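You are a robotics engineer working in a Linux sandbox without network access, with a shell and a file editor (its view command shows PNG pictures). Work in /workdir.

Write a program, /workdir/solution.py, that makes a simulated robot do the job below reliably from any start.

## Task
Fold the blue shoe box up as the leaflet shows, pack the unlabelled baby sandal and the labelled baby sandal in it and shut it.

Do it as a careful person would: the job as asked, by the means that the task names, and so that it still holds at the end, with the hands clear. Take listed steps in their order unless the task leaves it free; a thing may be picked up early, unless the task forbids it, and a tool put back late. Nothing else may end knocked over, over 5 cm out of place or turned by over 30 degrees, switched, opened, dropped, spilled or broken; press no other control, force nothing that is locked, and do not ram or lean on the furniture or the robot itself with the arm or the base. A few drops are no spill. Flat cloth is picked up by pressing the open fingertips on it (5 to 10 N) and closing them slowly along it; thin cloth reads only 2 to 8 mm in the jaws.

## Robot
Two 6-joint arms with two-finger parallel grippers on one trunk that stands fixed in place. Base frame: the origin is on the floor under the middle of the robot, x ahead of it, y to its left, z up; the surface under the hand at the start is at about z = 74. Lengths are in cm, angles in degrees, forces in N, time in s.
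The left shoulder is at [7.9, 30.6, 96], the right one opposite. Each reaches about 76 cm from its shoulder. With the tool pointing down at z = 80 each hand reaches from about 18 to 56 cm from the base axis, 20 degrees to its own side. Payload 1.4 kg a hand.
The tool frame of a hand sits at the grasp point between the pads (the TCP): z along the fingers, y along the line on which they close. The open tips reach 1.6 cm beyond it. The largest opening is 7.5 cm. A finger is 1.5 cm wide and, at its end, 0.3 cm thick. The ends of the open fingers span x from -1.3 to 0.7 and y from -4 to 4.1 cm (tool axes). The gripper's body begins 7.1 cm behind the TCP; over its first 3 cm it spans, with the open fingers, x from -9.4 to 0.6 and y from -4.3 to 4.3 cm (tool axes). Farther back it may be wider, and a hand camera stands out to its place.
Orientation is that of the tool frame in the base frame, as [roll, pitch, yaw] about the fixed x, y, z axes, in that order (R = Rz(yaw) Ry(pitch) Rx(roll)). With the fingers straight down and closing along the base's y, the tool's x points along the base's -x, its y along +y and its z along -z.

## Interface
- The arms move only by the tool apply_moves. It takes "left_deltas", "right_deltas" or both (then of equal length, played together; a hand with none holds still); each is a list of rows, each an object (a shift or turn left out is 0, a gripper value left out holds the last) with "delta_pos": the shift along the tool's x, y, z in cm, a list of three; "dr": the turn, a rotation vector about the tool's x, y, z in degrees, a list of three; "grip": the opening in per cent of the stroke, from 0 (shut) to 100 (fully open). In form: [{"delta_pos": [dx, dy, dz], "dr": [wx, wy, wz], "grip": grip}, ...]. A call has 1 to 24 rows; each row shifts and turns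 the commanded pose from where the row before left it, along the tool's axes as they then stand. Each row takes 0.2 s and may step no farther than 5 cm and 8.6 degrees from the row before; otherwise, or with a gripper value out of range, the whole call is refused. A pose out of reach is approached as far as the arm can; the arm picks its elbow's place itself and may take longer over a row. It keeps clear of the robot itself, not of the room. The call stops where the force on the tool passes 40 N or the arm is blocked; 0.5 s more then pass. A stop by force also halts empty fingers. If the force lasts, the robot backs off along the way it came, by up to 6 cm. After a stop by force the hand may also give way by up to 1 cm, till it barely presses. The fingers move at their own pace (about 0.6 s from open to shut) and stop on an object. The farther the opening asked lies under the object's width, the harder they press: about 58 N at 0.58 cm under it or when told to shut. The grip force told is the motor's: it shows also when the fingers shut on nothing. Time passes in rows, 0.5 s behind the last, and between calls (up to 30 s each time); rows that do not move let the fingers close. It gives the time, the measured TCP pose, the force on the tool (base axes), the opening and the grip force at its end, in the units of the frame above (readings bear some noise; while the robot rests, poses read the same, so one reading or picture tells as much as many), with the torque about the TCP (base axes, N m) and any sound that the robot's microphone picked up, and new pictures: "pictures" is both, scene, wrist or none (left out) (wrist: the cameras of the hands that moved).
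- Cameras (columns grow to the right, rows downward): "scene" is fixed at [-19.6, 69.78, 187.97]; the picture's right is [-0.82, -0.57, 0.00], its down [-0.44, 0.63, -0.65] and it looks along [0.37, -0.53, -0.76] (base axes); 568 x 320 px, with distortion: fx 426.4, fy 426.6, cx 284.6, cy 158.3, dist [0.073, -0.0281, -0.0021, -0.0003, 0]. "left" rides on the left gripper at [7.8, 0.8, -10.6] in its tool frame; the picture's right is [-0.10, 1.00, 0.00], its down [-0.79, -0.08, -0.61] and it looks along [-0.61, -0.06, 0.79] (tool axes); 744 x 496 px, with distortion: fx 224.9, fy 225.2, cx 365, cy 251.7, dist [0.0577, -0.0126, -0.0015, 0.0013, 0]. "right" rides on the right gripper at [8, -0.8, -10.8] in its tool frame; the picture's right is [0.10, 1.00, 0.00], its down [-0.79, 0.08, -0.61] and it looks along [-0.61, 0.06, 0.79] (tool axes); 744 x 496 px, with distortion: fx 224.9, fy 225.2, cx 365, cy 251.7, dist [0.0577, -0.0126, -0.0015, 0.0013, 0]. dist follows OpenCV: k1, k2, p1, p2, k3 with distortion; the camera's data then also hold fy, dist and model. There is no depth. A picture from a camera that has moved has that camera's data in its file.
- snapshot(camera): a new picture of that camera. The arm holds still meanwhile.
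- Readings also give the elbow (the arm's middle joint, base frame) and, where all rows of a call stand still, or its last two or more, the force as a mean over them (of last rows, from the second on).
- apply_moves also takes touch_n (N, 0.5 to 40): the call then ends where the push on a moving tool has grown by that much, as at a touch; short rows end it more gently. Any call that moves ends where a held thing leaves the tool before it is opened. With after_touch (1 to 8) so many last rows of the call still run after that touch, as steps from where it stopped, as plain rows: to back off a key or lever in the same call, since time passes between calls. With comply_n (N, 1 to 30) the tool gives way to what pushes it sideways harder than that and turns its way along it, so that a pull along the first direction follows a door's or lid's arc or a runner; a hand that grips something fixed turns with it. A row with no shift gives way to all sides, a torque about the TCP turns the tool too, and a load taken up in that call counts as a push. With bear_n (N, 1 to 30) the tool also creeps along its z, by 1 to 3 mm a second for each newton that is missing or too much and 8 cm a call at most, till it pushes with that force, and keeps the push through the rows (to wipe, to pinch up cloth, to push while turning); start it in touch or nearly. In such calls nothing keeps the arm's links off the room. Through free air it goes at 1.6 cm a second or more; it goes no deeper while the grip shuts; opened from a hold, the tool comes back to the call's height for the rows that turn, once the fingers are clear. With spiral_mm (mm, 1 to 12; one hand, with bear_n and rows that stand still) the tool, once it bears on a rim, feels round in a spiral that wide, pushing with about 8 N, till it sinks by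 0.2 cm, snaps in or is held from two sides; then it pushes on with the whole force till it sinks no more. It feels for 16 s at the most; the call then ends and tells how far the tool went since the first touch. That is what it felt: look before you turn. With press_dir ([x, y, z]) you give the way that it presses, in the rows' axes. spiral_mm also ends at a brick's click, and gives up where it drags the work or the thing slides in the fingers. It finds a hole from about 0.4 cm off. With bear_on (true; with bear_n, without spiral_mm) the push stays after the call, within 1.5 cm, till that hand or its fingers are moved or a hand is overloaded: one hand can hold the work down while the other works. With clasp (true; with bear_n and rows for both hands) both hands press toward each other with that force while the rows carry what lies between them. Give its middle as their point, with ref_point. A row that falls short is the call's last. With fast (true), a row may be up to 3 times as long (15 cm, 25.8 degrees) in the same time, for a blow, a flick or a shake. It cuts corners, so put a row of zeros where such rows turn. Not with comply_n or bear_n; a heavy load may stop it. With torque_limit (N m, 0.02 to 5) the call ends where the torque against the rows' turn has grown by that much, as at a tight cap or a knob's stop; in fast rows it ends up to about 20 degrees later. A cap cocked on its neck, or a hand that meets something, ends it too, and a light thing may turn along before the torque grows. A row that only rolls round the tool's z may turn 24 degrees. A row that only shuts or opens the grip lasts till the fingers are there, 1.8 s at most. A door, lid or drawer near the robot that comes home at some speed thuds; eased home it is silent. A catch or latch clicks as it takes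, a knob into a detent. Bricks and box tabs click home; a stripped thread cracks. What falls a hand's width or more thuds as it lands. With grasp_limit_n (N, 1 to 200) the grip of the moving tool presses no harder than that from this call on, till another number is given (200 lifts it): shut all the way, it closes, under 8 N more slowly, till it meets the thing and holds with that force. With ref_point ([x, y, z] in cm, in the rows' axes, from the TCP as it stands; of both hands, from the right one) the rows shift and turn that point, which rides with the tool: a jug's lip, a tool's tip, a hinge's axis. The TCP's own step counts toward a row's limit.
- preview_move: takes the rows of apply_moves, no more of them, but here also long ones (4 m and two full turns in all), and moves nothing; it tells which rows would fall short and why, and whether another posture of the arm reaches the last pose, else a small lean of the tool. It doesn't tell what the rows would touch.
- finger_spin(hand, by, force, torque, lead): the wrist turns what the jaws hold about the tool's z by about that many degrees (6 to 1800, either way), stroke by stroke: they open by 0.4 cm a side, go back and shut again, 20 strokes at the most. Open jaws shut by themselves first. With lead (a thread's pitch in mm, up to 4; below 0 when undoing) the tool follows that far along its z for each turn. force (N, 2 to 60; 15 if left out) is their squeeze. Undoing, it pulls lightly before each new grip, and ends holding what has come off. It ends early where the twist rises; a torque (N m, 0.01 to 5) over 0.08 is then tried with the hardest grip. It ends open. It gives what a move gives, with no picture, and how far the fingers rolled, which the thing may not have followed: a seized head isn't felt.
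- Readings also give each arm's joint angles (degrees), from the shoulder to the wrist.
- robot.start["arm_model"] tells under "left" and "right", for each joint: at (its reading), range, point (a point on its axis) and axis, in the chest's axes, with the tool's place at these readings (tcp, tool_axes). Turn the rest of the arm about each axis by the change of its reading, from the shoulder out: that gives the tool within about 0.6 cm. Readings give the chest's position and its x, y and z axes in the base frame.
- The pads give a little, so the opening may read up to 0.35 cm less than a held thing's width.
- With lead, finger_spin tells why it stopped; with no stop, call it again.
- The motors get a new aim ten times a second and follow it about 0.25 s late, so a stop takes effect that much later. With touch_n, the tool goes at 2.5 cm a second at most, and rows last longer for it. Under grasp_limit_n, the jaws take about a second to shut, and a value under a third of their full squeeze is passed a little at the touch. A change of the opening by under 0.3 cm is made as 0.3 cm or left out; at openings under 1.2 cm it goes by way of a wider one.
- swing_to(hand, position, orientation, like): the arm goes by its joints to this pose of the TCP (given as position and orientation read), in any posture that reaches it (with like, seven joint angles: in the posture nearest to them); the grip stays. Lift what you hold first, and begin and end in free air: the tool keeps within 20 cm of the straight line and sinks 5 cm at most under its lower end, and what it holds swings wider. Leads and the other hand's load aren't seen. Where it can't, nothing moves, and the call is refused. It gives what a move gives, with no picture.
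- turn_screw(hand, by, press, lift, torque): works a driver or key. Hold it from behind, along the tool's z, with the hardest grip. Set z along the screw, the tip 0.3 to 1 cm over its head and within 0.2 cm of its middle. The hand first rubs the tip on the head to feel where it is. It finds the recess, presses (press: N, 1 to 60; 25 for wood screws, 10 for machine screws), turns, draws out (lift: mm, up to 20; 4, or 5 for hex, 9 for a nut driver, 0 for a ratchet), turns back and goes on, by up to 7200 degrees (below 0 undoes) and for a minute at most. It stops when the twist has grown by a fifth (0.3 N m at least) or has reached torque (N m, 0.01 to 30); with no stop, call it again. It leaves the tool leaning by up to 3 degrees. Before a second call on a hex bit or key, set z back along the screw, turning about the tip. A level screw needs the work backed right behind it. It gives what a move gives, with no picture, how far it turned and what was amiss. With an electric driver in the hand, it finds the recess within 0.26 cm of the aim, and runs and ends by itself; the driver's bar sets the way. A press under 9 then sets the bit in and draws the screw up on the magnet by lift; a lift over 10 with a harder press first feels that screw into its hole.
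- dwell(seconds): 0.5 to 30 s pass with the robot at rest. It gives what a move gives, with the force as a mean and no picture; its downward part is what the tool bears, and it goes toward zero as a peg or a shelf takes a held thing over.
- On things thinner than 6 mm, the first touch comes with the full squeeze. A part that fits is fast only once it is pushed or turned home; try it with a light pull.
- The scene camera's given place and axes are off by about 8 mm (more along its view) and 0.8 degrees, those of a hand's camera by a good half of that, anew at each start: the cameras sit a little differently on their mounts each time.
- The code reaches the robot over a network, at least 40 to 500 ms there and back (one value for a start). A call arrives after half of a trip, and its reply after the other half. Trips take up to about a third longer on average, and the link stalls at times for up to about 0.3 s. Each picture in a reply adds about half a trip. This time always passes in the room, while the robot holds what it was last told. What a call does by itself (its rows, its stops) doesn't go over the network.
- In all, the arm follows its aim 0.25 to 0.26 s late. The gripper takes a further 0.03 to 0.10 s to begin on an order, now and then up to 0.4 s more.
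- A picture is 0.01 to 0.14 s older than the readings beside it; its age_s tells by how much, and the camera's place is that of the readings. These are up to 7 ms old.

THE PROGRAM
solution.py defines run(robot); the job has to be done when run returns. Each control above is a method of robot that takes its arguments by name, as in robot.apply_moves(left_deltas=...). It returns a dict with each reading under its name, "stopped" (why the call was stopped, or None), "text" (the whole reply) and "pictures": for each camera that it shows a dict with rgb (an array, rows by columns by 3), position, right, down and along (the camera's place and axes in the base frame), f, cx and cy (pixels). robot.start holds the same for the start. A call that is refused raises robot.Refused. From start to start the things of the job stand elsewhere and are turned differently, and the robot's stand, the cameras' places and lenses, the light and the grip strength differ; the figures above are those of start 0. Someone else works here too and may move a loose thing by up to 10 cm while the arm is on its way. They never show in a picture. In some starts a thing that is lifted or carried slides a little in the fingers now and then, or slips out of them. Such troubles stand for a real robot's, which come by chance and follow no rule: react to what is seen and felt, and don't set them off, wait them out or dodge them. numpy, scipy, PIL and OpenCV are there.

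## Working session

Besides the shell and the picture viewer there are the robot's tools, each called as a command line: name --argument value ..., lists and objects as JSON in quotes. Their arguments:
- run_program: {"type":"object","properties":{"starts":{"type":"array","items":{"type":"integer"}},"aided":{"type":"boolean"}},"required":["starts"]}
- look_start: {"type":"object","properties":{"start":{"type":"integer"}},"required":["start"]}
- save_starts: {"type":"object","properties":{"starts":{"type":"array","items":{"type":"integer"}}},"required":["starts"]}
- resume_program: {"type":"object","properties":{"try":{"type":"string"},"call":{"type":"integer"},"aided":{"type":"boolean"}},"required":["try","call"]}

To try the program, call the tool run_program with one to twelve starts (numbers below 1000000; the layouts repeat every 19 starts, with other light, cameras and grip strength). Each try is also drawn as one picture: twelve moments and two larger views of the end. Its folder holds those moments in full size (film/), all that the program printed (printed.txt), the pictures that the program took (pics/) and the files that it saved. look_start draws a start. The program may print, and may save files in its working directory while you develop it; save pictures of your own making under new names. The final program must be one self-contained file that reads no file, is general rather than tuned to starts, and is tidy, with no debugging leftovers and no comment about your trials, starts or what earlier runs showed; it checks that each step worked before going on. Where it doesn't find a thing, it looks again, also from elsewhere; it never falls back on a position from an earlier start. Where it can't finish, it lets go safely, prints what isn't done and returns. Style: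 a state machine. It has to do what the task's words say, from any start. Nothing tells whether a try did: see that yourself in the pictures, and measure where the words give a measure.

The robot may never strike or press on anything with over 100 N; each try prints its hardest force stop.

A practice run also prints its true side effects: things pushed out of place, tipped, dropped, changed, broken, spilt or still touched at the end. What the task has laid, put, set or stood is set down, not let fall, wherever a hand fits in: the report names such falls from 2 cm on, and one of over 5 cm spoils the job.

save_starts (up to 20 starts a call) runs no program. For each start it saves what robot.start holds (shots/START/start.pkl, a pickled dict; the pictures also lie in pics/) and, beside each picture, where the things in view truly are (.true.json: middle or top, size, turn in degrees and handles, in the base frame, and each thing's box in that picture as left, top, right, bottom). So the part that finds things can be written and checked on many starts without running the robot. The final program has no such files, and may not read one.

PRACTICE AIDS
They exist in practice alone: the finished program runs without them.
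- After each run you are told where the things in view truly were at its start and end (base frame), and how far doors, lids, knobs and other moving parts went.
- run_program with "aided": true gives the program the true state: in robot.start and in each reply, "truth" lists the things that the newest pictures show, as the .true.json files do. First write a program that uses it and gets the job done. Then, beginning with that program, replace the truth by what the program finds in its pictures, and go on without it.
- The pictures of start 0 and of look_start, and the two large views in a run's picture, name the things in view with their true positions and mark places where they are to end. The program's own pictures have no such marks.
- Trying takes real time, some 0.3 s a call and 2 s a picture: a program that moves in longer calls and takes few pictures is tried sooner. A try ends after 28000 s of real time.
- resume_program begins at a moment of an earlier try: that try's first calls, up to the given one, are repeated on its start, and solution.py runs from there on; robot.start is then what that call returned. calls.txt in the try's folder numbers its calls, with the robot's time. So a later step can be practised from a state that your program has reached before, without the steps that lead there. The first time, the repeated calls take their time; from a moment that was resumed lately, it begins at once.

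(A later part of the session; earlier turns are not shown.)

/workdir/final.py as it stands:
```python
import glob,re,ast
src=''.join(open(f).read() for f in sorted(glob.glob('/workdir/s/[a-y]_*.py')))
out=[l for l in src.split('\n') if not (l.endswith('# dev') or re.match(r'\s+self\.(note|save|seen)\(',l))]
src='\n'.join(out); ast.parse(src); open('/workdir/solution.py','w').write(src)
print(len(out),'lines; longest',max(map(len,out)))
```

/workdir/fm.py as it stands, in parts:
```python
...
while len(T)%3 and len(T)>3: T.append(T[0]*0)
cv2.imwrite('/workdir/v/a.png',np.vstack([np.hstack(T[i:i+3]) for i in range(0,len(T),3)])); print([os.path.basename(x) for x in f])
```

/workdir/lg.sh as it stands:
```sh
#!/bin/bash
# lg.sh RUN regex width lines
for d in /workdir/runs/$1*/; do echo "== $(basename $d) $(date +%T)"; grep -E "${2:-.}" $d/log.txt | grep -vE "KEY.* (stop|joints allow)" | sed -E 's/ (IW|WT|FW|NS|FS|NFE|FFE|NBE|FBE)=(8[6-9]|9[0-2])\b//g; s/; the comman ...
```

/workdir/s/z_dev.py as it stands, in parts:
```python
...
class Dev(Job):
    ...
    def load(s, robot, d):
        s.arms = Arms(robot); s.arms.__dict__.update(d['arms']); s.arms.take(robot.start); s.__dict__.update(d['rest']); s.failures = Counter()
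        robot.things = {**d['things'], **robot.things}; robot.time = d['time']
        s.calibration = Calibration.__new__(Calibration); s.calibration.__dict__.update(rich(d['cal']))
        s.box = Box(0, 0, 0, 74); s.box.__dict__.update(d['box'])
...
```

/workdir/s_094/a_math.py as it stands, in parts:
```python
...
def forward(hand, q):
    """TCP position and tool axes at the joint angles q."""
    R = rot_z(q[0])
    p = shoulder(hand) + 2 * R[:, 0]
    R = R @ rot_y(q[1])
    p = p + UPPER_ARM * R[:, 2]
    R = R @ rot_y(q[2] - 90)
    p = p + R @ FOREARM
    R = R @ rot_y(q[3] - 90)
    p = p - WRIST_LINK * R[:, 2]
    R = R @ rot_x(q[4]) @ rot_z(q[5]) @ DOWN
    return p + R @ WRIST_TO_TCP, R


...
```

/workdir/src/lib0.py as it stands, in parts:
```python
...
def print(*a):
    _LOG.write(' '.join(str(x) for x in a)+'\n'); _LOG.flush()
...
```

```bash
cd /workdir && ./lg.sh 095 "TROUBLE|   at|END|HALT|EXC|BAD|thud|regrip|contents|STOP" 200 30; grep -E "click|lock" runs/095_start2/log.txt | cut -c1-200 | head -30; cat runs/095_start13/printed.txt; ls runs/095_start13 | head -20; ls runs/095_start13/film
```

```text
== 095_start13 15:52:38
## regrip 68.2 l (30.3 33.4 2.7) lag (-0.8 0.8 -0.7) w 3.6 (36.5 -8.3 -9.0 0.0) U(31.0 34.0 2.7 27.0 0.0) L(47.8 -47.5 2.6 -50.0 0.0)
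!! STOP 589.3 stopped in row 3 (right hand): the held thing left the tool [] lock_front:1381<front:1822
!! STOP 594.5 stopped in row 4 (right hand): the held thing left the tool [] lock_front:1382<front:1822
## contents [] 792.3 r (39.0 -9.0 15.4) lag (0.0 0.0 -0.1) w 7.5 (39.8 -9.4 -30.0 0.0) U(41.1 37.7 2.6 0.0 0.0) L(40.6 -51.8 2.6 -1.0 0.0)
## regrip 809.9 l (39.8 37.7 2.9) lag (-0.6 0.7 -0.9) w 3.72 (39.8 -9.4 -30.0 0.0) U(41.1 38.1 2.7 0.0 1.0) L(40.6 -51.8 2.6 -1.0 0.0)
## contents [('(0.0 5.4 0.0)', 186, 91)] 840.4 r (39.9 -9.0 15.3) lag (0.1 -0.1 -0.1) w 7.5 (39.8 -9.4 -30.0 0.0) U(42.1 -6.1 2.9 -30.0 0.0) L(40.6 -51.8 2.6 -1.0 0.0)
## contents [('(1.5 0.5 0.0)', 77, 207)] 874.0 r (38.9 -9.4 15.3) lag (0.3 0.1 -0.1) w 7.5 (39.6 -9.6 -30.0 0.0) U(42.3 -5.9 2.9 -30.0 0.0) L(37.7 -12.3 2.9 -28.0 0.0)
END 924.3 396 calls 0 troubles FL=87 NW=88 L=93 FWi=88 BW=89
== 095_start15 15:52:38
!! STOP 594.2 stopped in row 6 (right hand): the held thing left the tool [] lock_front:1381<front:1822
!! STOP 597.4 stopped in row 3 (right hand): the held thing left the tool [] lock_front:1381<front:1822
!! STOP 603.4 stopped in row 6 (right hand): the held thing left the tool [] lock_front:1382<front:1822
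## contents [] 812.1 r (39.2 -9.0 15.3) lag (-0.1 0 -0.2) w 7.5 (39.3 -9.6 -31.0 0.0) U(31.0 37.4 2.6 12.0 0.0) L(39.8 -52.5 2.6 -2.0 0.0)
## contents [('(-0.4 4.9 0.0)', 172, 88)] 859.9 r (39.5 -8.8 15.2) lag (0.0 -0.1 -0.1) w 7.5 (39.4 -9.6 -31.0 0.0) U(41.5 -6.0 2.9 -32.0 0.0) L(39.8 -52.5 2.6 -2.0 0.0)
## contents [('(0.9 -0.1 0.0)', 111, 206)] 896.0 r (39.2 -9.2 15.4) lag (0 0.0 -0.3) w 7.5 (39.2 -10.0 -31.0 0.0) U(41.5 -6.2 2.9 -32.0 0.0) L(37.4 -13.1 2.9 -33.0 0.0)
END 949.3 382 calls 0 troubles FL=88 L=92 NW=88 FWi=88 BW=88
== 095_start2 15:52:38
look 11 r 111.0 44/126 e1.6 BAD  | dA  (43.9 -9.9 11.0 0.0)
!! STOP 599.3 stopped in row 10 (left hand): the force on the tool passed its limit at 44 N (the readings are from after the stop) [] lock_front:1384<front:1822
!! STOP 609.1 stopped in row 10 (left hand): the held thing left the tool [] lock_front:1384<front:1822
## contents [] 797.0 r (38.8 -9.1 15.0) lag (0.1 0.2 0.0) w 7.5 (38.3 -9.3 -30.0 0.0) U(62.2 -34.1 2.6 -3.0 0.0) L(35.8 53.9 2.6 -59.0 0.0)
## contents [('(0.4 4.6 0.0)', 185, 87)] 828.7 r (39.4 -9.5 15.0) lag (0.0 0.2 0.1) w 7.48 (38.3 -9.3 -30.0 0.0) U(41.1 -6.2 2.9 -32.0 0.0) L(35.8 53.9 2.6 -59.0 0.0)
## contents [('(0.9 0.1 0.0)', 95, 195)] 872.9 r (39.6 -9.2 15.0) lag (0.1 -0.2 0.0) w 7.48 (38.2 -9.2 -31.0 0.0) U(41.1 -5.9 2.9 -33.0 0.0) L(37.1 -12.6 2.9 -31.0 0.0)
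END 921.0 401 calls 0 troubles FL=87 NW=88 L=93 FWi=88 BW=88
== 095_start3 15:52:38
!! STOP 685.6 stopped in row 6 (right hand): the held thing left the tool [] lock_front:1382<front:1822
## contents [] 913.4 r (39.0 -9.0 15.2) lag (0 0.0 0.0) w 7.49 (39.3 -8.8 -29.0 0.0) U(38.4 34.1 2.6 1.0 0.0) L(41.3 -51.9 2.6 -4.0 0.0)
## contents [('(-0.3 4.9 0.0)', 173, 91)] 963.3 r (39.1 -9.1 15.4) lag (0 0.0 -0.2) w 7.49 (39.3 -8.8 -29.0 0.0) U(41.1 -5.1 2.9 -29.0 0.0) L(41.3 -51.9 2.6 -4.0 0.0)
## contents [('(1.4 0.1 0.0)', 111, 205)] 1005.9 r (38.8 -9.2 15.4) lag (0.2 -0.1 -0.2) w 7.49 (39.1 -9.1 -29.0 0.0) U(41.0 -5.4 2.9 -30.0 0.0) L(37.7 -12.4 2.9 -33.0 0.0)
END 1065.7 387 calls 0 troubles BW=88 NW=88 IW=93 FL=87 L=93 FWi=88
## lock 3 F(2.5 0.4 15.5) 588.4 r (-3.9 -7.3 6.7) lag (-1.5 -1.0 -2.7) w 3.22 (36.8 -11.5 6.0 0.0) NFE=101 IW=88 WT=13 NBE=87 FBE=86 NS=83 FW=92 FS=84 FFE=104
## lock 1.6 F(3.9 1.4 18.1) 590.6 r (-4.0 -7.8 6.9) lag (-1.4 -0.5 -3.5) w 1.88 (36.8 -11.5 6.0 0.0) NFE=100 IW=90 WT=13 NBE=87 FBE=86 NS=84 FW=91 FS=84 FFE=103
## lock 0 F(5.6 1.1 18.6) 596.8 r (-4.1 -8.4 6.8) lag (-1.4 0.1 -3.4) w 0.68 (36.7 -11.4 6.0 0.0) NFE=91 IW=116 WT=28 NBE=87 FBE=86 NS=86 FW=90 FS=87 FFE=90
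!! STOP 599.3 stopped in row 10 (left hand): the force on the tool passed its limit at 44 N (the readings are from after the stop); the commanded pose is now the measured one [] lock_front:1384<front:
## lock 3 F(1.5 -0.3 11.6) 601.9 r (-5.2 -7.7 6.0) lag (-0.2 -0.6 -2.0) w 3.04 (36.4 -11.4 5.0 0.0) NFE=91 IW=95 WT=27 NBE=87 FBE=86 NS=83 FW=90 FS=87 FFE=90
## lock 1.6 F(-1.3 2.5 15.4) 604.8 r (-5.3 -7.7 5.8) lag (-0.2 -0.5 -2.4) w 1.72 (36.3 -11.4 5.0 0.0) NFE=91 IW=112 WT=28 NBE=87 FBE=86 NS=85 FW=90 FS=87 FFE=90
## lock 0 F(-0.1 2.2 14.1) 606.3 r (-5.3 -8.0 5.7) lag (-0.2 -0.3 -2.3) w 1.28 (36.3 -11.4 5.0 0.0) NFE=90 IW=117 WT=35 NBE=87 FBE=86 NS=86 FW=90 FS=87 FFE=90
!! STOP 609.1 stopped in row 10 (left hand): the held thing left the tool; the commanded pose is now the measured one [] lock_front:1384<front:1822
## lock 1.05 F(-2.2 -0.5 24.3) 613.7 r (-6.2 -8.3 2.7) lag (-2.8 -0.5 -3.6) w 1.1 (36.3 -11.4 5.0 0.0) NFE=90 IW=107 WT=70 NBE=87 FBE=86 NS=88 FW=90 FS=88 FFE=90
## lock 0 F(-0.7 1.2 25.2) 619.3 r (-6.3 -8.3 2.7) lag (-2.7 -0.4 -3.6) w 0.8 (36.3 -11.4 5.0 0.0) NFE=90 IW=108 WT=72 NBE=87 FBE=86 NS=89 FW=90 FS=88 FFE=90
!! KEY 620.7 heard click, click lock_front:1388
## lock 1.05 F(-1.7 1.2 24.1) 620.7 r (-6.2 -8.3 2.6) lag (-2.8 -0.4 -3.5) w 1.08 (36.3 -11.4 5.0 0.0) NFE=90 IW=90 WT=90 NBE=87 FBE=86 NS=89 FW=90 FS=89 FFE=90
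## lock 0 F(-0.9 0.0 24.0) 625.8 r (-6.3 -8.3 2.6) lag (-2.7 -0.4 -3.5) w 0.8 (36.3 -11.4 5.0 0.0) NFE=90 IW=90 WT=90 NBE=87 FBE=86 NS=89 FW=90 FS=89 FFE=90
## lock 2 F(-0.9 1.1 25.2) 627.2 r (-6.3 -8.8 2.6) lag (-2.7 0.0 -3.5) w 2.0 (36.3 -11.4 5.0 0.0) NFE=90 IW=90 WT=90 NBE=87 FBE=86 NS=89 FW=90 FS=89 FFE=90
## lock 3 F(-0.3 0.7 -0.3) 629.0 r (-5.9 -8.6 3.3) lag (0.5 0.3 0.6) w 3.0 (36.3 -11.4 5.0 0.0) NFE=90 IW=90 WT=90 NBE=87 FBE=86 NS=89 FW=90 FS=89 FFE=90
The sandals are packed and the box is shut.
ajar_far5.ck
ajar_front10.ck
ajar_near7.ck
back12.ck
calibrate2.ck
calls.txt
ears8.ck
far_side4.ck
film
film.png
flap14.ck
front9.ck
lay_out3.ck
log.txt
near_side6.ck
pack15.ck
pics
printed.txt
rolled11.ck
search1.ck
00_0s.png
01_41s.png
02_70s.png
03_108s.png
04_160s.png
05_205s.png
06_301s.png
07_382s.png
08_537s.png
09_741s.png
10_823s.png
11_924s.png
```

View /workdir/runs/095_start13/film.png

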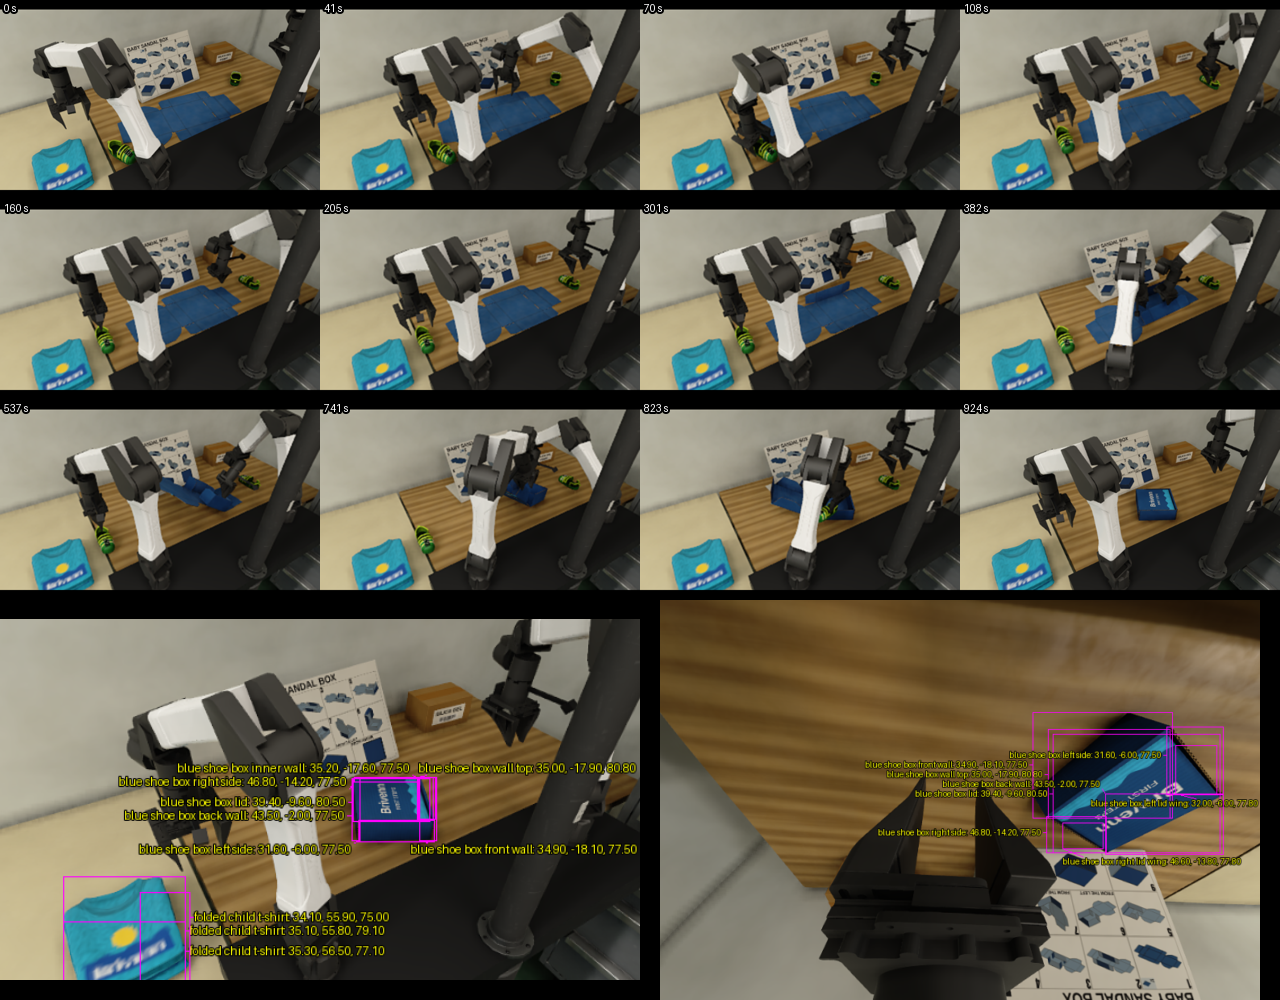

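```bash
cd /workdir && python3 final.py && python3 unused.py; grep -nE "truth|open\(|pickle|self\.note|self\.save|self\.seen\(|# dev" solution.py; cp solution.py v/final_096.py
```

```text
1936 lines; longest 100
unused: ['__init__', 'calibrate', 'ears', 'far_side', 'lay_out', 'near_side', 'pack', 'run', 'search', 'shut', 'wings']
[]
357:        return self.seen(shot)
```

run_program --starts '[100,115,137,159,179]'

```text
start 100: the program ran to its end; ended at 1240 s after 615 calls; force stops 0; side effects: none; picture: runs/096_start100/film.png
truly, at the start (base frame, cm): blue shoe box middle [47.9, -10.7, 74.1], turned 9.0 degrees; unlabelled baby sandal middle [31.6, 31.7, 76.6], turned 125.0 degrees; blue shoe box inside top [47.9, -10.5, 74.2], turned 9.0 degrees; labelled baby sandal middle [57.0, -44.5, 76.6], turned -97.0 degrees; blue shoe box left front ear middle [38.0, -24.2, 74.1], turned to -0.0 degrees (shut 90.0, open 0.0); blue shoe box left back ear middle [34.2, -1.1, 74.1], turned to 0.0 degrees (shut 90.0, open 0.0); blue shoe box left lid wing middle [33.2, 12.0, 74.1], turned to -0.0 degrees (shut 90.0, open 0.0); blue shoe box left side middle [36.1, -12.6, 74.1], turned to -0.0 degrees (shut 90.0, open 0.0); blue shoe box front wall middle [49.9, -22.9, 74.1], turned to -0.0 degrees (shut 90.0, open 0.0); blue shoe box wall top middle [50.5, -26.5, 74.1], turned to -0.0 degrees (shut 90.0, open 0.0); blue shoe box inner wall middle [51.1, -30.0, 74.1], turned to -0.0 degrees (shut 90.0, open 0.0); blue shoe box lid middle [44.0, 13.3, 74.1], turned to -0.0 degrees (shut 90.0, open 0.0); blue shoe box back wall middle [45.9, 1.5, 74.1], turned to -0.0 degrees (shut 90.0, open 0.0); blue shoe box right front ear middle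 [61.6, -20.3, 74.1], turned to -0.0 degrees (shut 90.0, open 0.0); blue shoe box lid flap middle [42.1, 24.7, 74.1], turned to 0.0 degrees (shut 90.0, open 0.0); blue shoe box right side middle [59.7, -8.8, 74.1], turned to -0.0 degrees (shut 90.0, open 0.0)
truly, at the end (base frame, cm): blue shoe box middle [38.8, -10.8, 74.1], turned -25.0 degrees; unlabelled baby sandal middle [77.8, 15.1, 76.9], turned 0.0 degrees; blue shoe box inside top [38.9, -10.7, 74.2], turned -25.0 degrees; labelled baby sandal middle [40.5, -6.8, 76.9], turned -115.0 degrees; blue shoe box wall top middle [35.0, -18.8, 80.8], turned to 87.4 degrees (shut 90.0, open 0.0); blue shoe box front wall middle [34.9, -19.0, 77.5], turned to 89.6 degrees (shut 90.0, open 0.0); folded child t-shirt middle [40.1, 60.8, 79.1], turned -90.0 degrees; folded child t-shirt middle [40.3, 61.5, 77.1], turned -89.0 degrees; blue shoe box left lid wing middle [41.5, 14.4, 79.8], turned to 86.4 degrees (shut 90.0, open 0.0); blue shoe box lid flap middle [53.0, 19.2, 81.5], turned to 66.5 degrees (shut 90.0, open 0.0); blue shoe box right side middle [46.6, -14.5, 77.5], turned to 89.1 degrees (shut 90.0, open 0.0); blue shoe box left side middle [31.0, -7.1, 77.5], turned to 89.2 degrees (shut 90.0, open 0.0); blue shoe box lid middle [49.1, 10.9, 77.2], turned to -2.4 degrees (shut 90.0, open 0.0); blue shoe box right back ear middle [47.9, -5.0, 77.5], turned to 82.8 degrees (shut 90.0, open 0.0); blue shoe box left back ear middle [37.4, -0.3, 77.5], turned to 86.2 degrees (shut 90.0, open 0.0); blue shoe box right lid wing middle [56.6, 7.3, 79.8], turned to 86.7 degrees (shut 90.0, open 0.0)
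truly, parts that move: blue shoe box left front ear turns from 90 (shut) to 0 (open) degrees: -0 at the start, -18.3 to 145.1 on the way, 89.6 at the end; blue shoe box left back ear turns from 90 (shut) to 0 (open) degrees: 0 at the start, -18.3 to 145.2 on the way, 86.2 at the end; blue shoe box left lid wing turns from 90 (shut) to 0 (open) degrees: -0 at the start, -0 to 145.5 on the way, 86.4 at the end; blue shoe box left side turns from 90 (shut) to 0 (open) degrees: -0 at the start, -0 to 144.4 on the way, 89.2 at the end; blue shoe box front wall turns from 90 (shut) to 0 (open) degrees: -0 at the start, -0 to 91.1 on the way, 89.6 at the end; blue shoe box wall top turns from 90 (shut) to 0 (open) degrees: -0 at the start, -0 to 90.4 on the way, 87.4 at the end; blue shoe box inner wall turns from 90 (shut) to 0 (open) degrees: -0 at the start, -0.1 to 123.4 on the way, 91.9 at the end; blue shoe box lid turns from 90 (shut) to 0 (open) degrees: -0 at the start, -2.8 to 9.8 on the way, -2.4 at the end
laying the blank out: no sandal lies well between the jaws
packing the sandals: a sandal is nowhere to be seen
packing the sandals: the jaws missed a sandal
packing the sandals: the fingers landed on a sandal
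packing the sandals: a sandal is not where it was
packing the sandals: a sandal is not where it was
packing the sandals: a sandal is not where it was
packing the sandals: a sandal is not where it was
Not done: packing the sandals, shutting the lid

start 115: the program ran to its end; ended at 1004 s after 410 calls; force stops 0; side effects: none; picture: runs/096_start115/film.png
truly, at the start (base frame, cm): blue shoe box middle [40.9, -13.0, 74.1], turned 20.0 degrees; unlabelled baby sandal middle [49.5, 29.9, 76.6], turned 14.0 degrees; blue shoe box inside top [40.9, -12.9, 74.2], turned 20.0 degrees; labelled baby sandal middle [39.4, -45.1, 76.6], turned 100.0 degrees; blue shoe box left front ear middle [33.8, -28.2, 74.1], turned to -0.0 degrees (shut 90.0, open 0.0); folded child t-shirt middle [40.1, 60.8, 79.1], turned -90.0 degrees; blue shoe box left side middle [29.7, -17.2, 74.1], turned to -0.0 degrees (shut 90.0, open 0.0); folded child t-shirt middle [40.3, 61.5, 77.1], turned -89.0 degrees; folded child t-shirt middle [39.1, 60.9, 75.0], turned -91.0 degrees; blue shoe box front wall middle [45.2, -24.7, 74.1], turned to -0.0 degrees (shut 90.0, open 0.0); blue shoe box wall top middle [46.5, -28.1, 74.1], turned to -0.0 degrees (shut 90.0, open 0.0); blue shoe box inner wall middle [47.7, -31.4, 74.1], turned to -0.0 degrees (shut 90.0, open 0.0); blue shoe box left back ear middle [25.7, -6.2, 74.1], turned to 0.0 degrees (shut 90.0, open 0.0); blue shoe box back wall middle [36.6, -1.4, 74.1], turned to -0.0 degrees (shut 90.0, open 0.0); blue shoe box right front ear middle [56.2, -19.9, 74.1], turned to -0.0 degrees (shut 90.0, open 0.0); blue shoe box lid flap middle [28.5, 20.6, 74.1], turned to 0.0 degrees (shut 90.0, open 0.0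)
truly, at the end (base frame, cm): blue shoe box wall top middle [33.9, -18.3, 80.8], turned to 86.4 degrees (shut 90.0, open 0.0); blue shoe box front wall middle [33.7, -18.5, 77.5], turned to 89.6 degrees (shut 90.0, open 0.0); folded child t-shirt middle [40.1, 60.8, 79.1], turned -90.0 degrees; blue shoe box inner wall middle [34.0, -18.0, 77.5], turned to 93.0 degrees (shut 90.0, open 0.0); folded child t-shirt middle [39.1, 60.9, 75.0], turned -91.0 degrees; blue shoe box lid middle [38.3, -10.0, 80.5], turned to 92.9 degrees (shut 90.0, open 0.0); blue shoe box right lid wing middle [45.4, -14.2, 77.9], turned to 88.5 degrees (shut 90.0, open 0.0); blue shoe box right side middle [45.6, -14.6, 77.5], turned to 89.5 degrees (shut 90.0, open 0.0); blue shoe box left lid wing middle [30.8, -6.4, 77.9], turned to 88.5 degrees (shut 90.0, open 0.0); blue shoe box left side middle [30.4, -6.4, 77.5], turned to 89.5 degrees (shut 90.0, open 0.0); blue shoe box back wall middle [42.3, -2.5, 77.5], turned to 88.7 degrees (shut 90.0, open 0.0)
truly, parts that move: blue shoe box left front ear turns from 90 (shut) to 0 (open) degrees: -0 at the start, -9.4 to 146.3 on the way, 89.6 at the end; blue shoe box left side turns from 90 (shut) to 0 (open) degrees: -0 at the start, -0 to 140.9 on the way, 89.5 at the end; blue shoe box front wall turns from 90 (shut) to 0 (open) degrees: -0 at the start, -0.8 to 91.5 on the way, 89.6 at the end; blue shoe box wall top turns from 90 (shut) to 0 (open) degrees: -0 at the start, -0 to 90.3 on the way, 86.4 at the end; blue shoe box inner wall turns from 90 (shut) to 0 (open) degrees: -0 at the start, -0.1 to 124.5 on the way, 93 at the end; blue shoe box left back ear turns from 90 (shut) to 0 (open) degrees: 0 at the start, -9.4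 to 146.4 on the way, 90.4 at the end; blue shoe box back wall turns from 90 (shut) to 0 (open) degrees: -0 at the start, -0.5 to 90.4 on the way, 88.7 at the end; blue shoe box right front ear turns from 90 (shut) to 0 (open) degrees: -0 at the start, -28.1 to 140.8 on the way, 89.6 at the end
The sandals are packed and the box is shut.

start 137: the program ran to its end; ended at 925 s after 403 calls; force stops 0; side effects: none; picture: runs/096_start137/film.png
truly, at the start (base frame, cm): blue shoe box middle [39.3, -14.2, 74.1], turned 29.0 degrees; unlabelled baby sandal middle [49.2, 23.1, 76.6], turned 45.0 degrees; blue shoe box inside top [39.3, -14.0, 74.2], turned 29.0 degrees; labelled baby sandal middle [56.4, -47.2, 76.6], turned 165.0 degrees; blue shoe box left side middle [28.9, -20.0, 74.1], turned to -0.0 degrees (shut 90.0, open 0.0); blue shoe box left front ear middle [34.6, -30.2, 74.1], turned to -0.0 degrees (shut 90.0, open 0.0); blue shoe box front wall middle [45.4, -25.0, 74.1], turned to -0.0 degrees (shut 90.0, open 0.0); blue shoe box left back ear middle [23.2, -9.8, 74.1], turned to 0.0 degrees (shut 90.0, open 0.0); blue shoe box wall top middle [47.2, -28.1, 74.1], turned to -0.0 degrees (shut 90.0, open 0.0); folded child t-shirt middle [40.1, 60.8, 79.1], turned -90.0 degrees; blue shoe box inner wall middle [48.9, -31.3, 74.1], turned to -0.0 degrees (shut 90.0, open 0.0); blue shoe box back wall middle [33.3, -3.3, 74.1], turned to -0.0 degrees (shut 90.0, open 0.0); folded child t-shirt middle [40.3, 61.5, 77.1], turned -89.0 degrees; folded child t-shirt middle [39.1, 60.9, 75.0], turned -91.0 degrees; blue shoe box lid flap middle [21.8, 17.1, 74.1], turned to 0.0 degrees (shut 90.0, open 0.0); blue shoe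 box right side middle [49.8, -8.3, 74.1], turned to -0.0 degrees (shut 90.0, open 0.0)
truly, at the end (base frame, cm): blue shoe box wall top middle [33.5, -18.5, 80.8], turned to 87.9 degrees (shut 90.0, open 0.0); folded child t-shirt middle [40.1, 60.8, 79.1], turned -90.0 degrees; blue shoe box front wall middle [33.3, -18.8, 77.5], turned to 89.6 degrees (shut 90.0, open 0.0); blue shoe box inner wall middle [33.7, -18.2, 77.5], turned to 91.5 degrees (shut 90.0, open 0.0); folded child t-shirt middle [40.3, 61.5, 77.1], turned -89.0 degrees; folded child t-shirt middle [39.1, 60.9, 75.0], turned -91.0 degrees; blue shoe box lid middle [38.3, -10.5, 80.5], turned to 93.5 degrees (shut 90.0, open 0.0); blue shoe box right side middle [45.4, -15.4, 77.5], turned to 89.6 degrees (shut 90.0, open 0.0); blue shoe box right lid wing middle [45.3, -15.0, 77.8], turned to 88.5 degrees (shut 90.0, open 0.0); blue shoe box left lid wing middle [31.0, -6.5, 77.8], turned to 88.5 degrees (shut 90.0, open 0.0); blue shoe box left side middle [30.6, -6.5, 77.5], turned to 89.6 degrees (shut 90.0, open 0.0); blue shoe box back wall middle [42.7, -3.1, 77.5], turned to 88.6 degrees (shut 90.0, open 0.0)
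truly, parts that move: blue shoe box left side turns from 90 (shut) to 0 (open) degrees: -0 at the start, -0 to 145.3 on the way, 89.6 at the end; blue shoe box left front ear turns from 90 (shut) to 0 (open) degrees: -0 at the start, -21 to 147 on the way, 89.6 at the end; blue shoe box front wall turns from 90 (shut) to 0 (open) degrees: -0 at the start, -0.4 to 91.3 on the way, 89.6 at the end; blue shoe box left back ear turns from 90 (shut) to 0 (open) degrees: 0 at the start, -21 to 146.1 on the way, 90.1 at the end; blue shoe box wall top turns from 90 (shut) to 0 (open) degrees: -0 at the start, -0 to 91.5 on the way, 87.9 at the end; blue shoe box inner wall turns from 90 (shut) to 0 (open) degrees: -0 at the start, -0 to 123.9 on the way, 91.5 at the end; blue shoe box back wall turns from 90 (shut) to 0 (open) degrees: -0 at the start, -0.3 to 90.4 on the way, 88.6 at the end; blue shoe box lid flap turns from 90 (shut) to 0 (open) degrees: 0 at the start, -6.6 to 115.6 on the way, 86.5 at the end
The sandals are packed and the box is shut.

start 159: the program ran to its end; ended at 1008 s after 391 calls; force stops 0; side effects: none; picture: runs/096_start159/film.png
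truly, at the start (base frame, cm): blue shoe box middle [38.4, -13.8, 74.1], turned 26.0 degrees; unlabelled baby sandal middle [38.9, 36.6, 76.6], turned -106.0 degrees; blue shoe box inside top [38.3, -13.6, 74.2], turned 26.0 degrees; labelled baby sandal middle [43.3, -47.5, 76.6], turned -130.0 degrees; folded child t-shirt middle [40.1, 60.8, 79.1], turned -90.0 degrees; folded child t-shirt middle [40.3, 61.5, 77.1], turned -89.0 degrees; folded child t-shirt middle [39.1, 60.9, 75.0], turned -91.0 degrees; blue shoe box left front ear middle [32.7, -29.5, 74.1], turned to -0.0 degrees (shut 90.0, open 0.0); tape dispenser middle [-2.0, -73.0, 99.6], turned -160.0 degrees; blue shoe box lid flap middle [22.9, 18.5, 74.1], turned to 0.0 degrees (shut 90.0, open 0.0); blue shoe box right lid wing middle [37.4, 13.2, 74.1], turned to 0.0 degrees (shut 90.0, open 0.0); blue shoe box inner wall middle [46.9, -31.4, 74.1], turned to -0.0 degrees (shut 90.0, open 0.0); blue shoe box left side middle [27.6, -19.0, 74.1], turned to -0.0 degrees (shut 90.0, open 0.0); blue shoe box wall top middle [45.3, -28.2, 74.1], turned to -0.0 degrees (shut 90.0, open 0.0); blue shoe box front wall middle [43.8, -25.0, 74.1], turned to -0.0 degrees (shut 90.0, open 0.0); blue shoe box lid middle [27.8, 8.2, 74.1], turned to -0.0 degrees (shut 90.0, open 0.0)
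truly, at the end (base frame, cm): folded child t-shirt middle [40.1, 60.8, 79.1], turned -90.0 degrees; blue shoe box wall top middle [36.5, -16.0, 80.8], turned to 85.8 degrees (shut 90.0, open 0.0); blue shoe box front wall middle [36.4, -16.3, 77.5], turned to 89.6 degrees (shut 90.0, open 0.0); blue shoe box inner wall middle [36.7, -15.8, 77.5], turned to 93.6 degrees (shut 90.0, open 0.0); folded child t-shirt middle [39.1, 60.9, 75.0], turned -91.0 degrees; blue shoe box lid flap middle [36.9, -15.4, 77.6], turned to 87.5 degrees (shut 90.0, open 0.0); blue shoe box lid middle [40.7, -7.6, 80.6], turned to 92.5 degrees (shut 90.0, open 0.0); blue shoe box right lid wing middle [48.0, -11.7, 78.0], turned to 88.5 degrees (shut 90.0, open 0.0); blue shoe box right side middle [48.2, -12.0, 77.5], turned to 89.4 degrees (shut 90.0, open 0.0); blue shoe box left lid wing middle [33.1, -4.3, 78.0], turned to 88.5 degrees (shut 90.0, open 0.0); blue shoe box left side middle [32.7, -4.3, 77.5], turned to 89.4 degrees (shut 90.0, open 0.0); blue shoe box back wall middle [44.5, 0.0, 77.5], turned to 88.4 degrees (shut 90.0, open 0.0)
truly, parts that move: blue shoe box left front ear turns from 90 (shut) to 0 (open) degrees: -0 at the start, -17.6 to 145.7 on the way, 89.6 at the end; blue shoe box lid flap turns from 90 (shut) to 0 (open) degrees: 0 at the start, -4.5 to 115.2 on the way, 87.5 at the end; blue shoe box right lid wing turns from 90 (shut) to 0 (open) degrees: 0 at the start, 0 to 146.3 on the way, 88.5 at the end; blue shoe box inner wall turns from 90 (shut) to 0 (open) degrees: -0 at the start, -0 to 124.4 on the way, 93.6 at the end; blue shoe box left side turns from 90 (shut) to 0 (open) degrees: -0 at the start, -0 to 144.2 on the way, 89.4 at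 the end; blue shoe box wall top turns from 90 (shut) to 0 (open) degrees: -0 at the start, -0 to 89.4 on the way, 85.8 at the end; blue shoe box front wall turns from 90 (shut) to 0 (open) degrees: -0 at the start, -1.6 to 92.5 on the way, 89.6 at the end; blue shoe box lid turns from 90 (shut) to 0 (open) degrees: -0 at the start, -2 to 92.5 on the way, 92.5 at the end
The sandals are packed and the box is shut.

start 179: the program ran to its end; ended at 922 s after 370 calls; force stops 0; side effects: none; picture: runs/096_start179/film.png
truly, at the start (base frame, cm): blue shoe box middle [48.8, -15.1, 74.1], turned 36.0 degrees; unlabelled baby sandal middle [62.0, 20.9, 76.6], turned -118.0 degrees; blue shoe box inside top [48.7, -14.9, 74.2], turned 36.0 degrees; labelled baby sandal middle [53.5, -50.7, 76.6], turned -49.0 degrees; folded child t-shirt middle [50.1, 50.8, 79.1], turned -90.0 degrees; folded child t-shirt middle [50.3, 51.5, 77.1], turned -89.0 degrees; folded child t-shirt middle [49.1, 50.9, 75.0], turned -91.0 degrees; blue shoe box lid flap middle [27.8, 14.0, 74.1], turned to 0.0 degrees (shut 90.0, open 0.0); blue shoe box right lid wing middle [43.1, 11.4, 74.1], turned to 0.0 degrees (shut 90.0, open 0.0); blue shoe box left front ear middle [46.0, -31.5, 74.1], turned to -0.0 degrees (shut 90.0, open 0.0); top drawer cabinet drawer middle [-10.0, -75.1, 87.2], slid to 0.0 (shut 0.0, open 37.5); second drawer cabinet drawer middle [-10.0, -75.1, 77.9], slid to 0.0 (shut 0.0, open 37.5); blue shoe box left side middle [39.1, -22.1, 74.1], turned to -0.0 degrees (shut 90.0, open 0.0)
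truly, at the end (base frame, cm): blue shoe box wall top middle [34.7, -16.9, 80.8], turned to 85.2 degrees (shut 90.0, open 0.0); folded child t-shirt middle [50.1, 50.8, 79.1], turned -90.0 degrees; blue shoe box front wall middle [34.5, -17.2, 77.5], turned to 89.6 degrees (shut 90.0, open 0.0); blue shoe box inner wall middle [34.8, -16.6, 77.5], turned to 94.1 degrees (shut 90.0, open 0.0); blue shoe box lid flap middle [35.0, -16.3, 77.6], turned to 87.2 degrees (shut 90.0, open 0.0); folded child t-shirt middle [50.3, 51.5, 77.1], turned -89.0 degrees; folded child t-shirt middle [49.1, 50.9, 75.0], turned -91.0 degrees; blue shoe box lid middle [38.8, -8.5, 80.6], turned to 92.8 degrees (shut 90.0, open 0.0); blue shoe box right lid wing middle [46.1, -12.5, 78.0], turned to 88.5 degrees (shut 90.0, open 0.0); blue shoe box right side middle [46.3, -12.9, 77.5], turned to 89.4 degrees (shut 90.0, open 0.0); blue shoe box left lid wing middle [31.2, -5.1, 78.0], turned to 88.5 degrees (shut 90.0, open 0.0); blue shoe box left side middle [30.8, -5.2, 77.5], turned to 89.4 degrees (shut 90.0, open 0.0); blue shoe box back wall middle [42.6, -0.8, 77.5], turned to 88.2 degrees (shut 90.0, open 0.0)
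truly, parts that move: blue shoe box lid flap turns from 90 (shut) to 0 (open) degrees: 0 at the start, -5.8 to 116.1 on the way, 87.2 at the end; blue shoe box right lid wing turns from 90 (shut) to 0 (open) degrees: 0 at the start, 0 to 145.4 on the way, 88.5 at the end; blue shoe box left front ear turns from 90 (shut) to 0 (open) degrees: -0 at the start, -9.9 to 146 on the way, 89.6 at the end; top drawer cabinet drawer slides from 0 (shut) to 375 (open) mm: 0 at the start, 0 to 0 on the way, 0 at the end; second drawer cabinet drawer slides from 0 (shut) to 375 (open) mm: 0 at the start, 0 to 0 on the way, 0 at the end; blue shoe box left side turns from 90 (shut) to 0 (open) degrees: -0 at the start, -4.3 to 141.2 on the way, 89.4 at the end; blue shoe box lid turns from 90 (shut) to 0 (open) degrees: -0 at the start, -8.4 to 92.8 on the way, 92.8 at the end; blue shoe box left back ear turns from 90 (shut) to 0 (open) degrees: 0 at the start, -9.9 to 147.9 on the way, 89.7 at the end
The sandals are packed and the box is shut.
```

View /workdir/runs/096_start100/film.png

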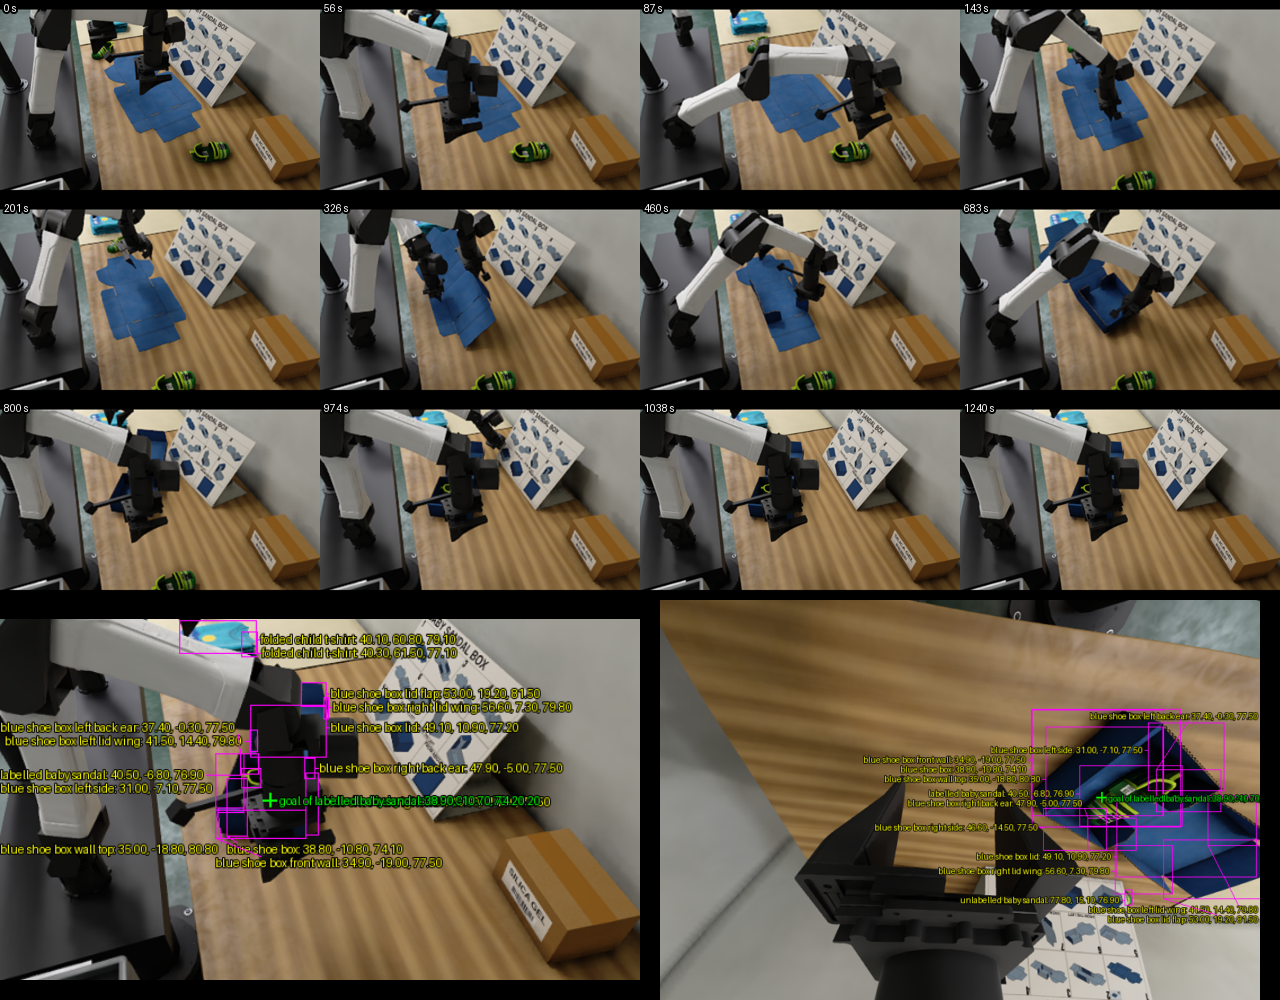

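```bash
cd /workdir; ls runs/096_start100/pics | grep png | wc -l; ls runs/096_start100/pics | grep png | head -40 | tr '\n' ' '; head -70 runs/096_start100/calls.txt | cut -c1-100; cat runs/096_start100/printed.txt
```

```text
168
000_left.png 000_right.png 000_scene.png 003_scene.png 005_right.png 009_left.png 012_left.png 014_left.png 017_left.png 021_right.png 023_right.png 026_right.png 028_right.png 032_left.png 034_left.png 037_left.png 040_left.png 049_scene.png 051_right.png 055_left.png 057_left.png 061_right.png 063_right.png 066_right.png 069_right.png 080_right.png 082_right.png 086_right.png 097_right.png 107_right.png 117_right.png 121_left.png 123_left.png 125_left.png 128_left.png 131_right.png 134_right.png 136_right.png 138_right.png 142_left.png 1 1.5 s swing_to
2 2.7 s swing_to
3 2.7 s snapshot
4 5.6 s apply_moves
5 5.7 s snapshot
6 10.9 s apply_moves
7 14.1 s apply_moves
8 14.2 s snapshot
9 17.3 s apply_moves
10 17.4 s snapshot
11 22.0 s apply_moves
12 22.1 s snapshot
13 25.6 s apply_moves
14 25.7 s snapshot
15 29.0 s apply_moves
16 32.0 s apply_moves
17 32.1 s snapshot
18 35.2 s apply_moves
19 35.3 s snapshot
20 40.3 s apply_moves
21 40.4 s snapshot
22 44.0 s apply_moves
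23 44.1 s snapshot
24 48.2 s apply_moves
25 50.3 s apply_moves
26 50.4 s snapshot
27 52.7 s apply_moves
28 52.8 s snapshot
29 56.0 s apply_moves
30 56.1 s snapshot
31 57.2 s apply_moves
32 59.4 s apply_moves
33 59.5 s snapshot
34 61.3 s apply_moves
35 63.6 s apply_moves
36 64.4 s swing_to
37 66.2 s apply_moves
38 67.5 s apply_moves
39 68.3 s swing_to
40 68.4 s snapshot
41 71.4 s apply_moves
42 71.6 s snapshot
43 74.8 s apply_moves
44 76.6 s apply_moves
45 76.7 s snapshot
46 79.0 s apply_moves
47 79.0 s snapshot
48 81.5 s apply_moves
49 83.3 s apply_moves
50 83.4 s snapshot
51 85.7 s apply_moves
52 85.8 s snapshot
53 87.5 s apply_moves
54 87.6 s snapshot
55 88.4 s apply_moves
56 90.6 s apply_moves
57 90.7 s snapshot
58 93.6 s apply_moves
59 94.6 s apply_moves
60 96.4 s apply_moves
61 98.6 s apply_moves
62 100.0 s apply_moves
63 102.0 s apply_moves
64 103.8 s apply_moves
65 103.9 s snapshot
66 106.2 s apply_moves
67 106.3 s snapshot
68 108.7 s apply_moves
69 111.6 s apply_moves
70 111.7 s snapshot
laying the blank out: no sandal lies well between the jaws
packing the sandals: a sandal is nowhere to be seen
packing the sandals: the jaws missed a sandal
packing the sandals: the fingers landed on a sandal
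packing the sandals: a sandal is not where it was
packing the sandals: a sandal is not where it was
packing the sandals: a sandal is not where it was
packing the sandals: a sandal is not where it was
Not done: packing the sandals, shutting the lid
```

```bash
cd /workdir && cat > pm.py <<'E'
import sys,glob,cv2,json,numpy as np
# pm.py RUN cam first last [step] : montage of a try's own pictures
d=glob.glob(f'/workdir/runs/{sys.argv[1]}*')[0]; cam=sys.argv[2]; a,b=int(sys.argv[3]),int(sys.argv[4]); step=int(sys.argv[5]) if len(sys.argv)>5 else 1
F=[f for f in sorted(glob.glob(f'{d}/pics/*_{cam}.png')) if a<=int(f.split('/')[-1].split('_')[0])<=b][::step]
T=[]
for f in F:
    im=cv2.resize(cv2.imread(f),(372,248),interpolation=cv2.INTER_AREA); j=json.load(open(f[:-3]+'json'))
    cv2.putText(im,f.split('/')[-1][:-4]+' '+str([round(x) for x in j['position']]),(3,14),0,0.45,(0,255,255),1); T.append(im)
while len(T)%4: T.append(T[0]*0)
cv2.imwrite('/workdir/v/a.png',np.vstack([np.hstack(T[i:i+4]) for i in range(0,len(T),4)])); print(len(F))
E
ls runs/096_start100/pics | grep left.png | tr '\n' ' '; python3 pm.py 096_start100 left 30 400; cat runs/096_start100/pics/032_left.json | head -c 600
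```

```text
000_left.png 009_left.png 012_left.png 014_left.png 017_left.png 032_left.png 034_left.png 037_left.png 040_left.png 055_left.png 057_left.png 121_left.png 123_left.png 125_left.png 128_left.png 142_left.png 162_left.png 186_left.png 201_left.png 219_left.png 280_left.png 338_left.png 342_left.png 353_left.png 365_left.png 370_left.png 379_left.png 388_left.png 390_left.png 393_left.png 396_left.png 404_left.png 413_left.png 416_left.png 418_left.png 420_left.png 422_left.png 457_left.png 459_left.png 461_left.png 463_left.png 465_left.png 492_left.png 494_left.png 496_left.png 498_left.png 500_left.png 503_left.png 532_left.png 534_left.png 536_left.png 565_left.png 567_left.png 569_left.png 571_left.png 597_left.png 599_left.png 601_left.png 627_left.png 629_left.png 631_left.png 633_left.png 659_left.png 661_left.png 663_left.png 26
{"position": [30.0, 42.53, 106.32], "right": [0.0662, 0.9971, 0.0393], "down": [0.7051, -0.0745, 0.7051], "along": [0.706, -0.019, -0.708], "f": 224.9, "cx": 365.0, "cy": 251.7, "fy": 225.2, "dist": [0.0577, -0.0126, -0.0015, 0.0013, 0], "model": "radial", "age_s": 0.045}
```

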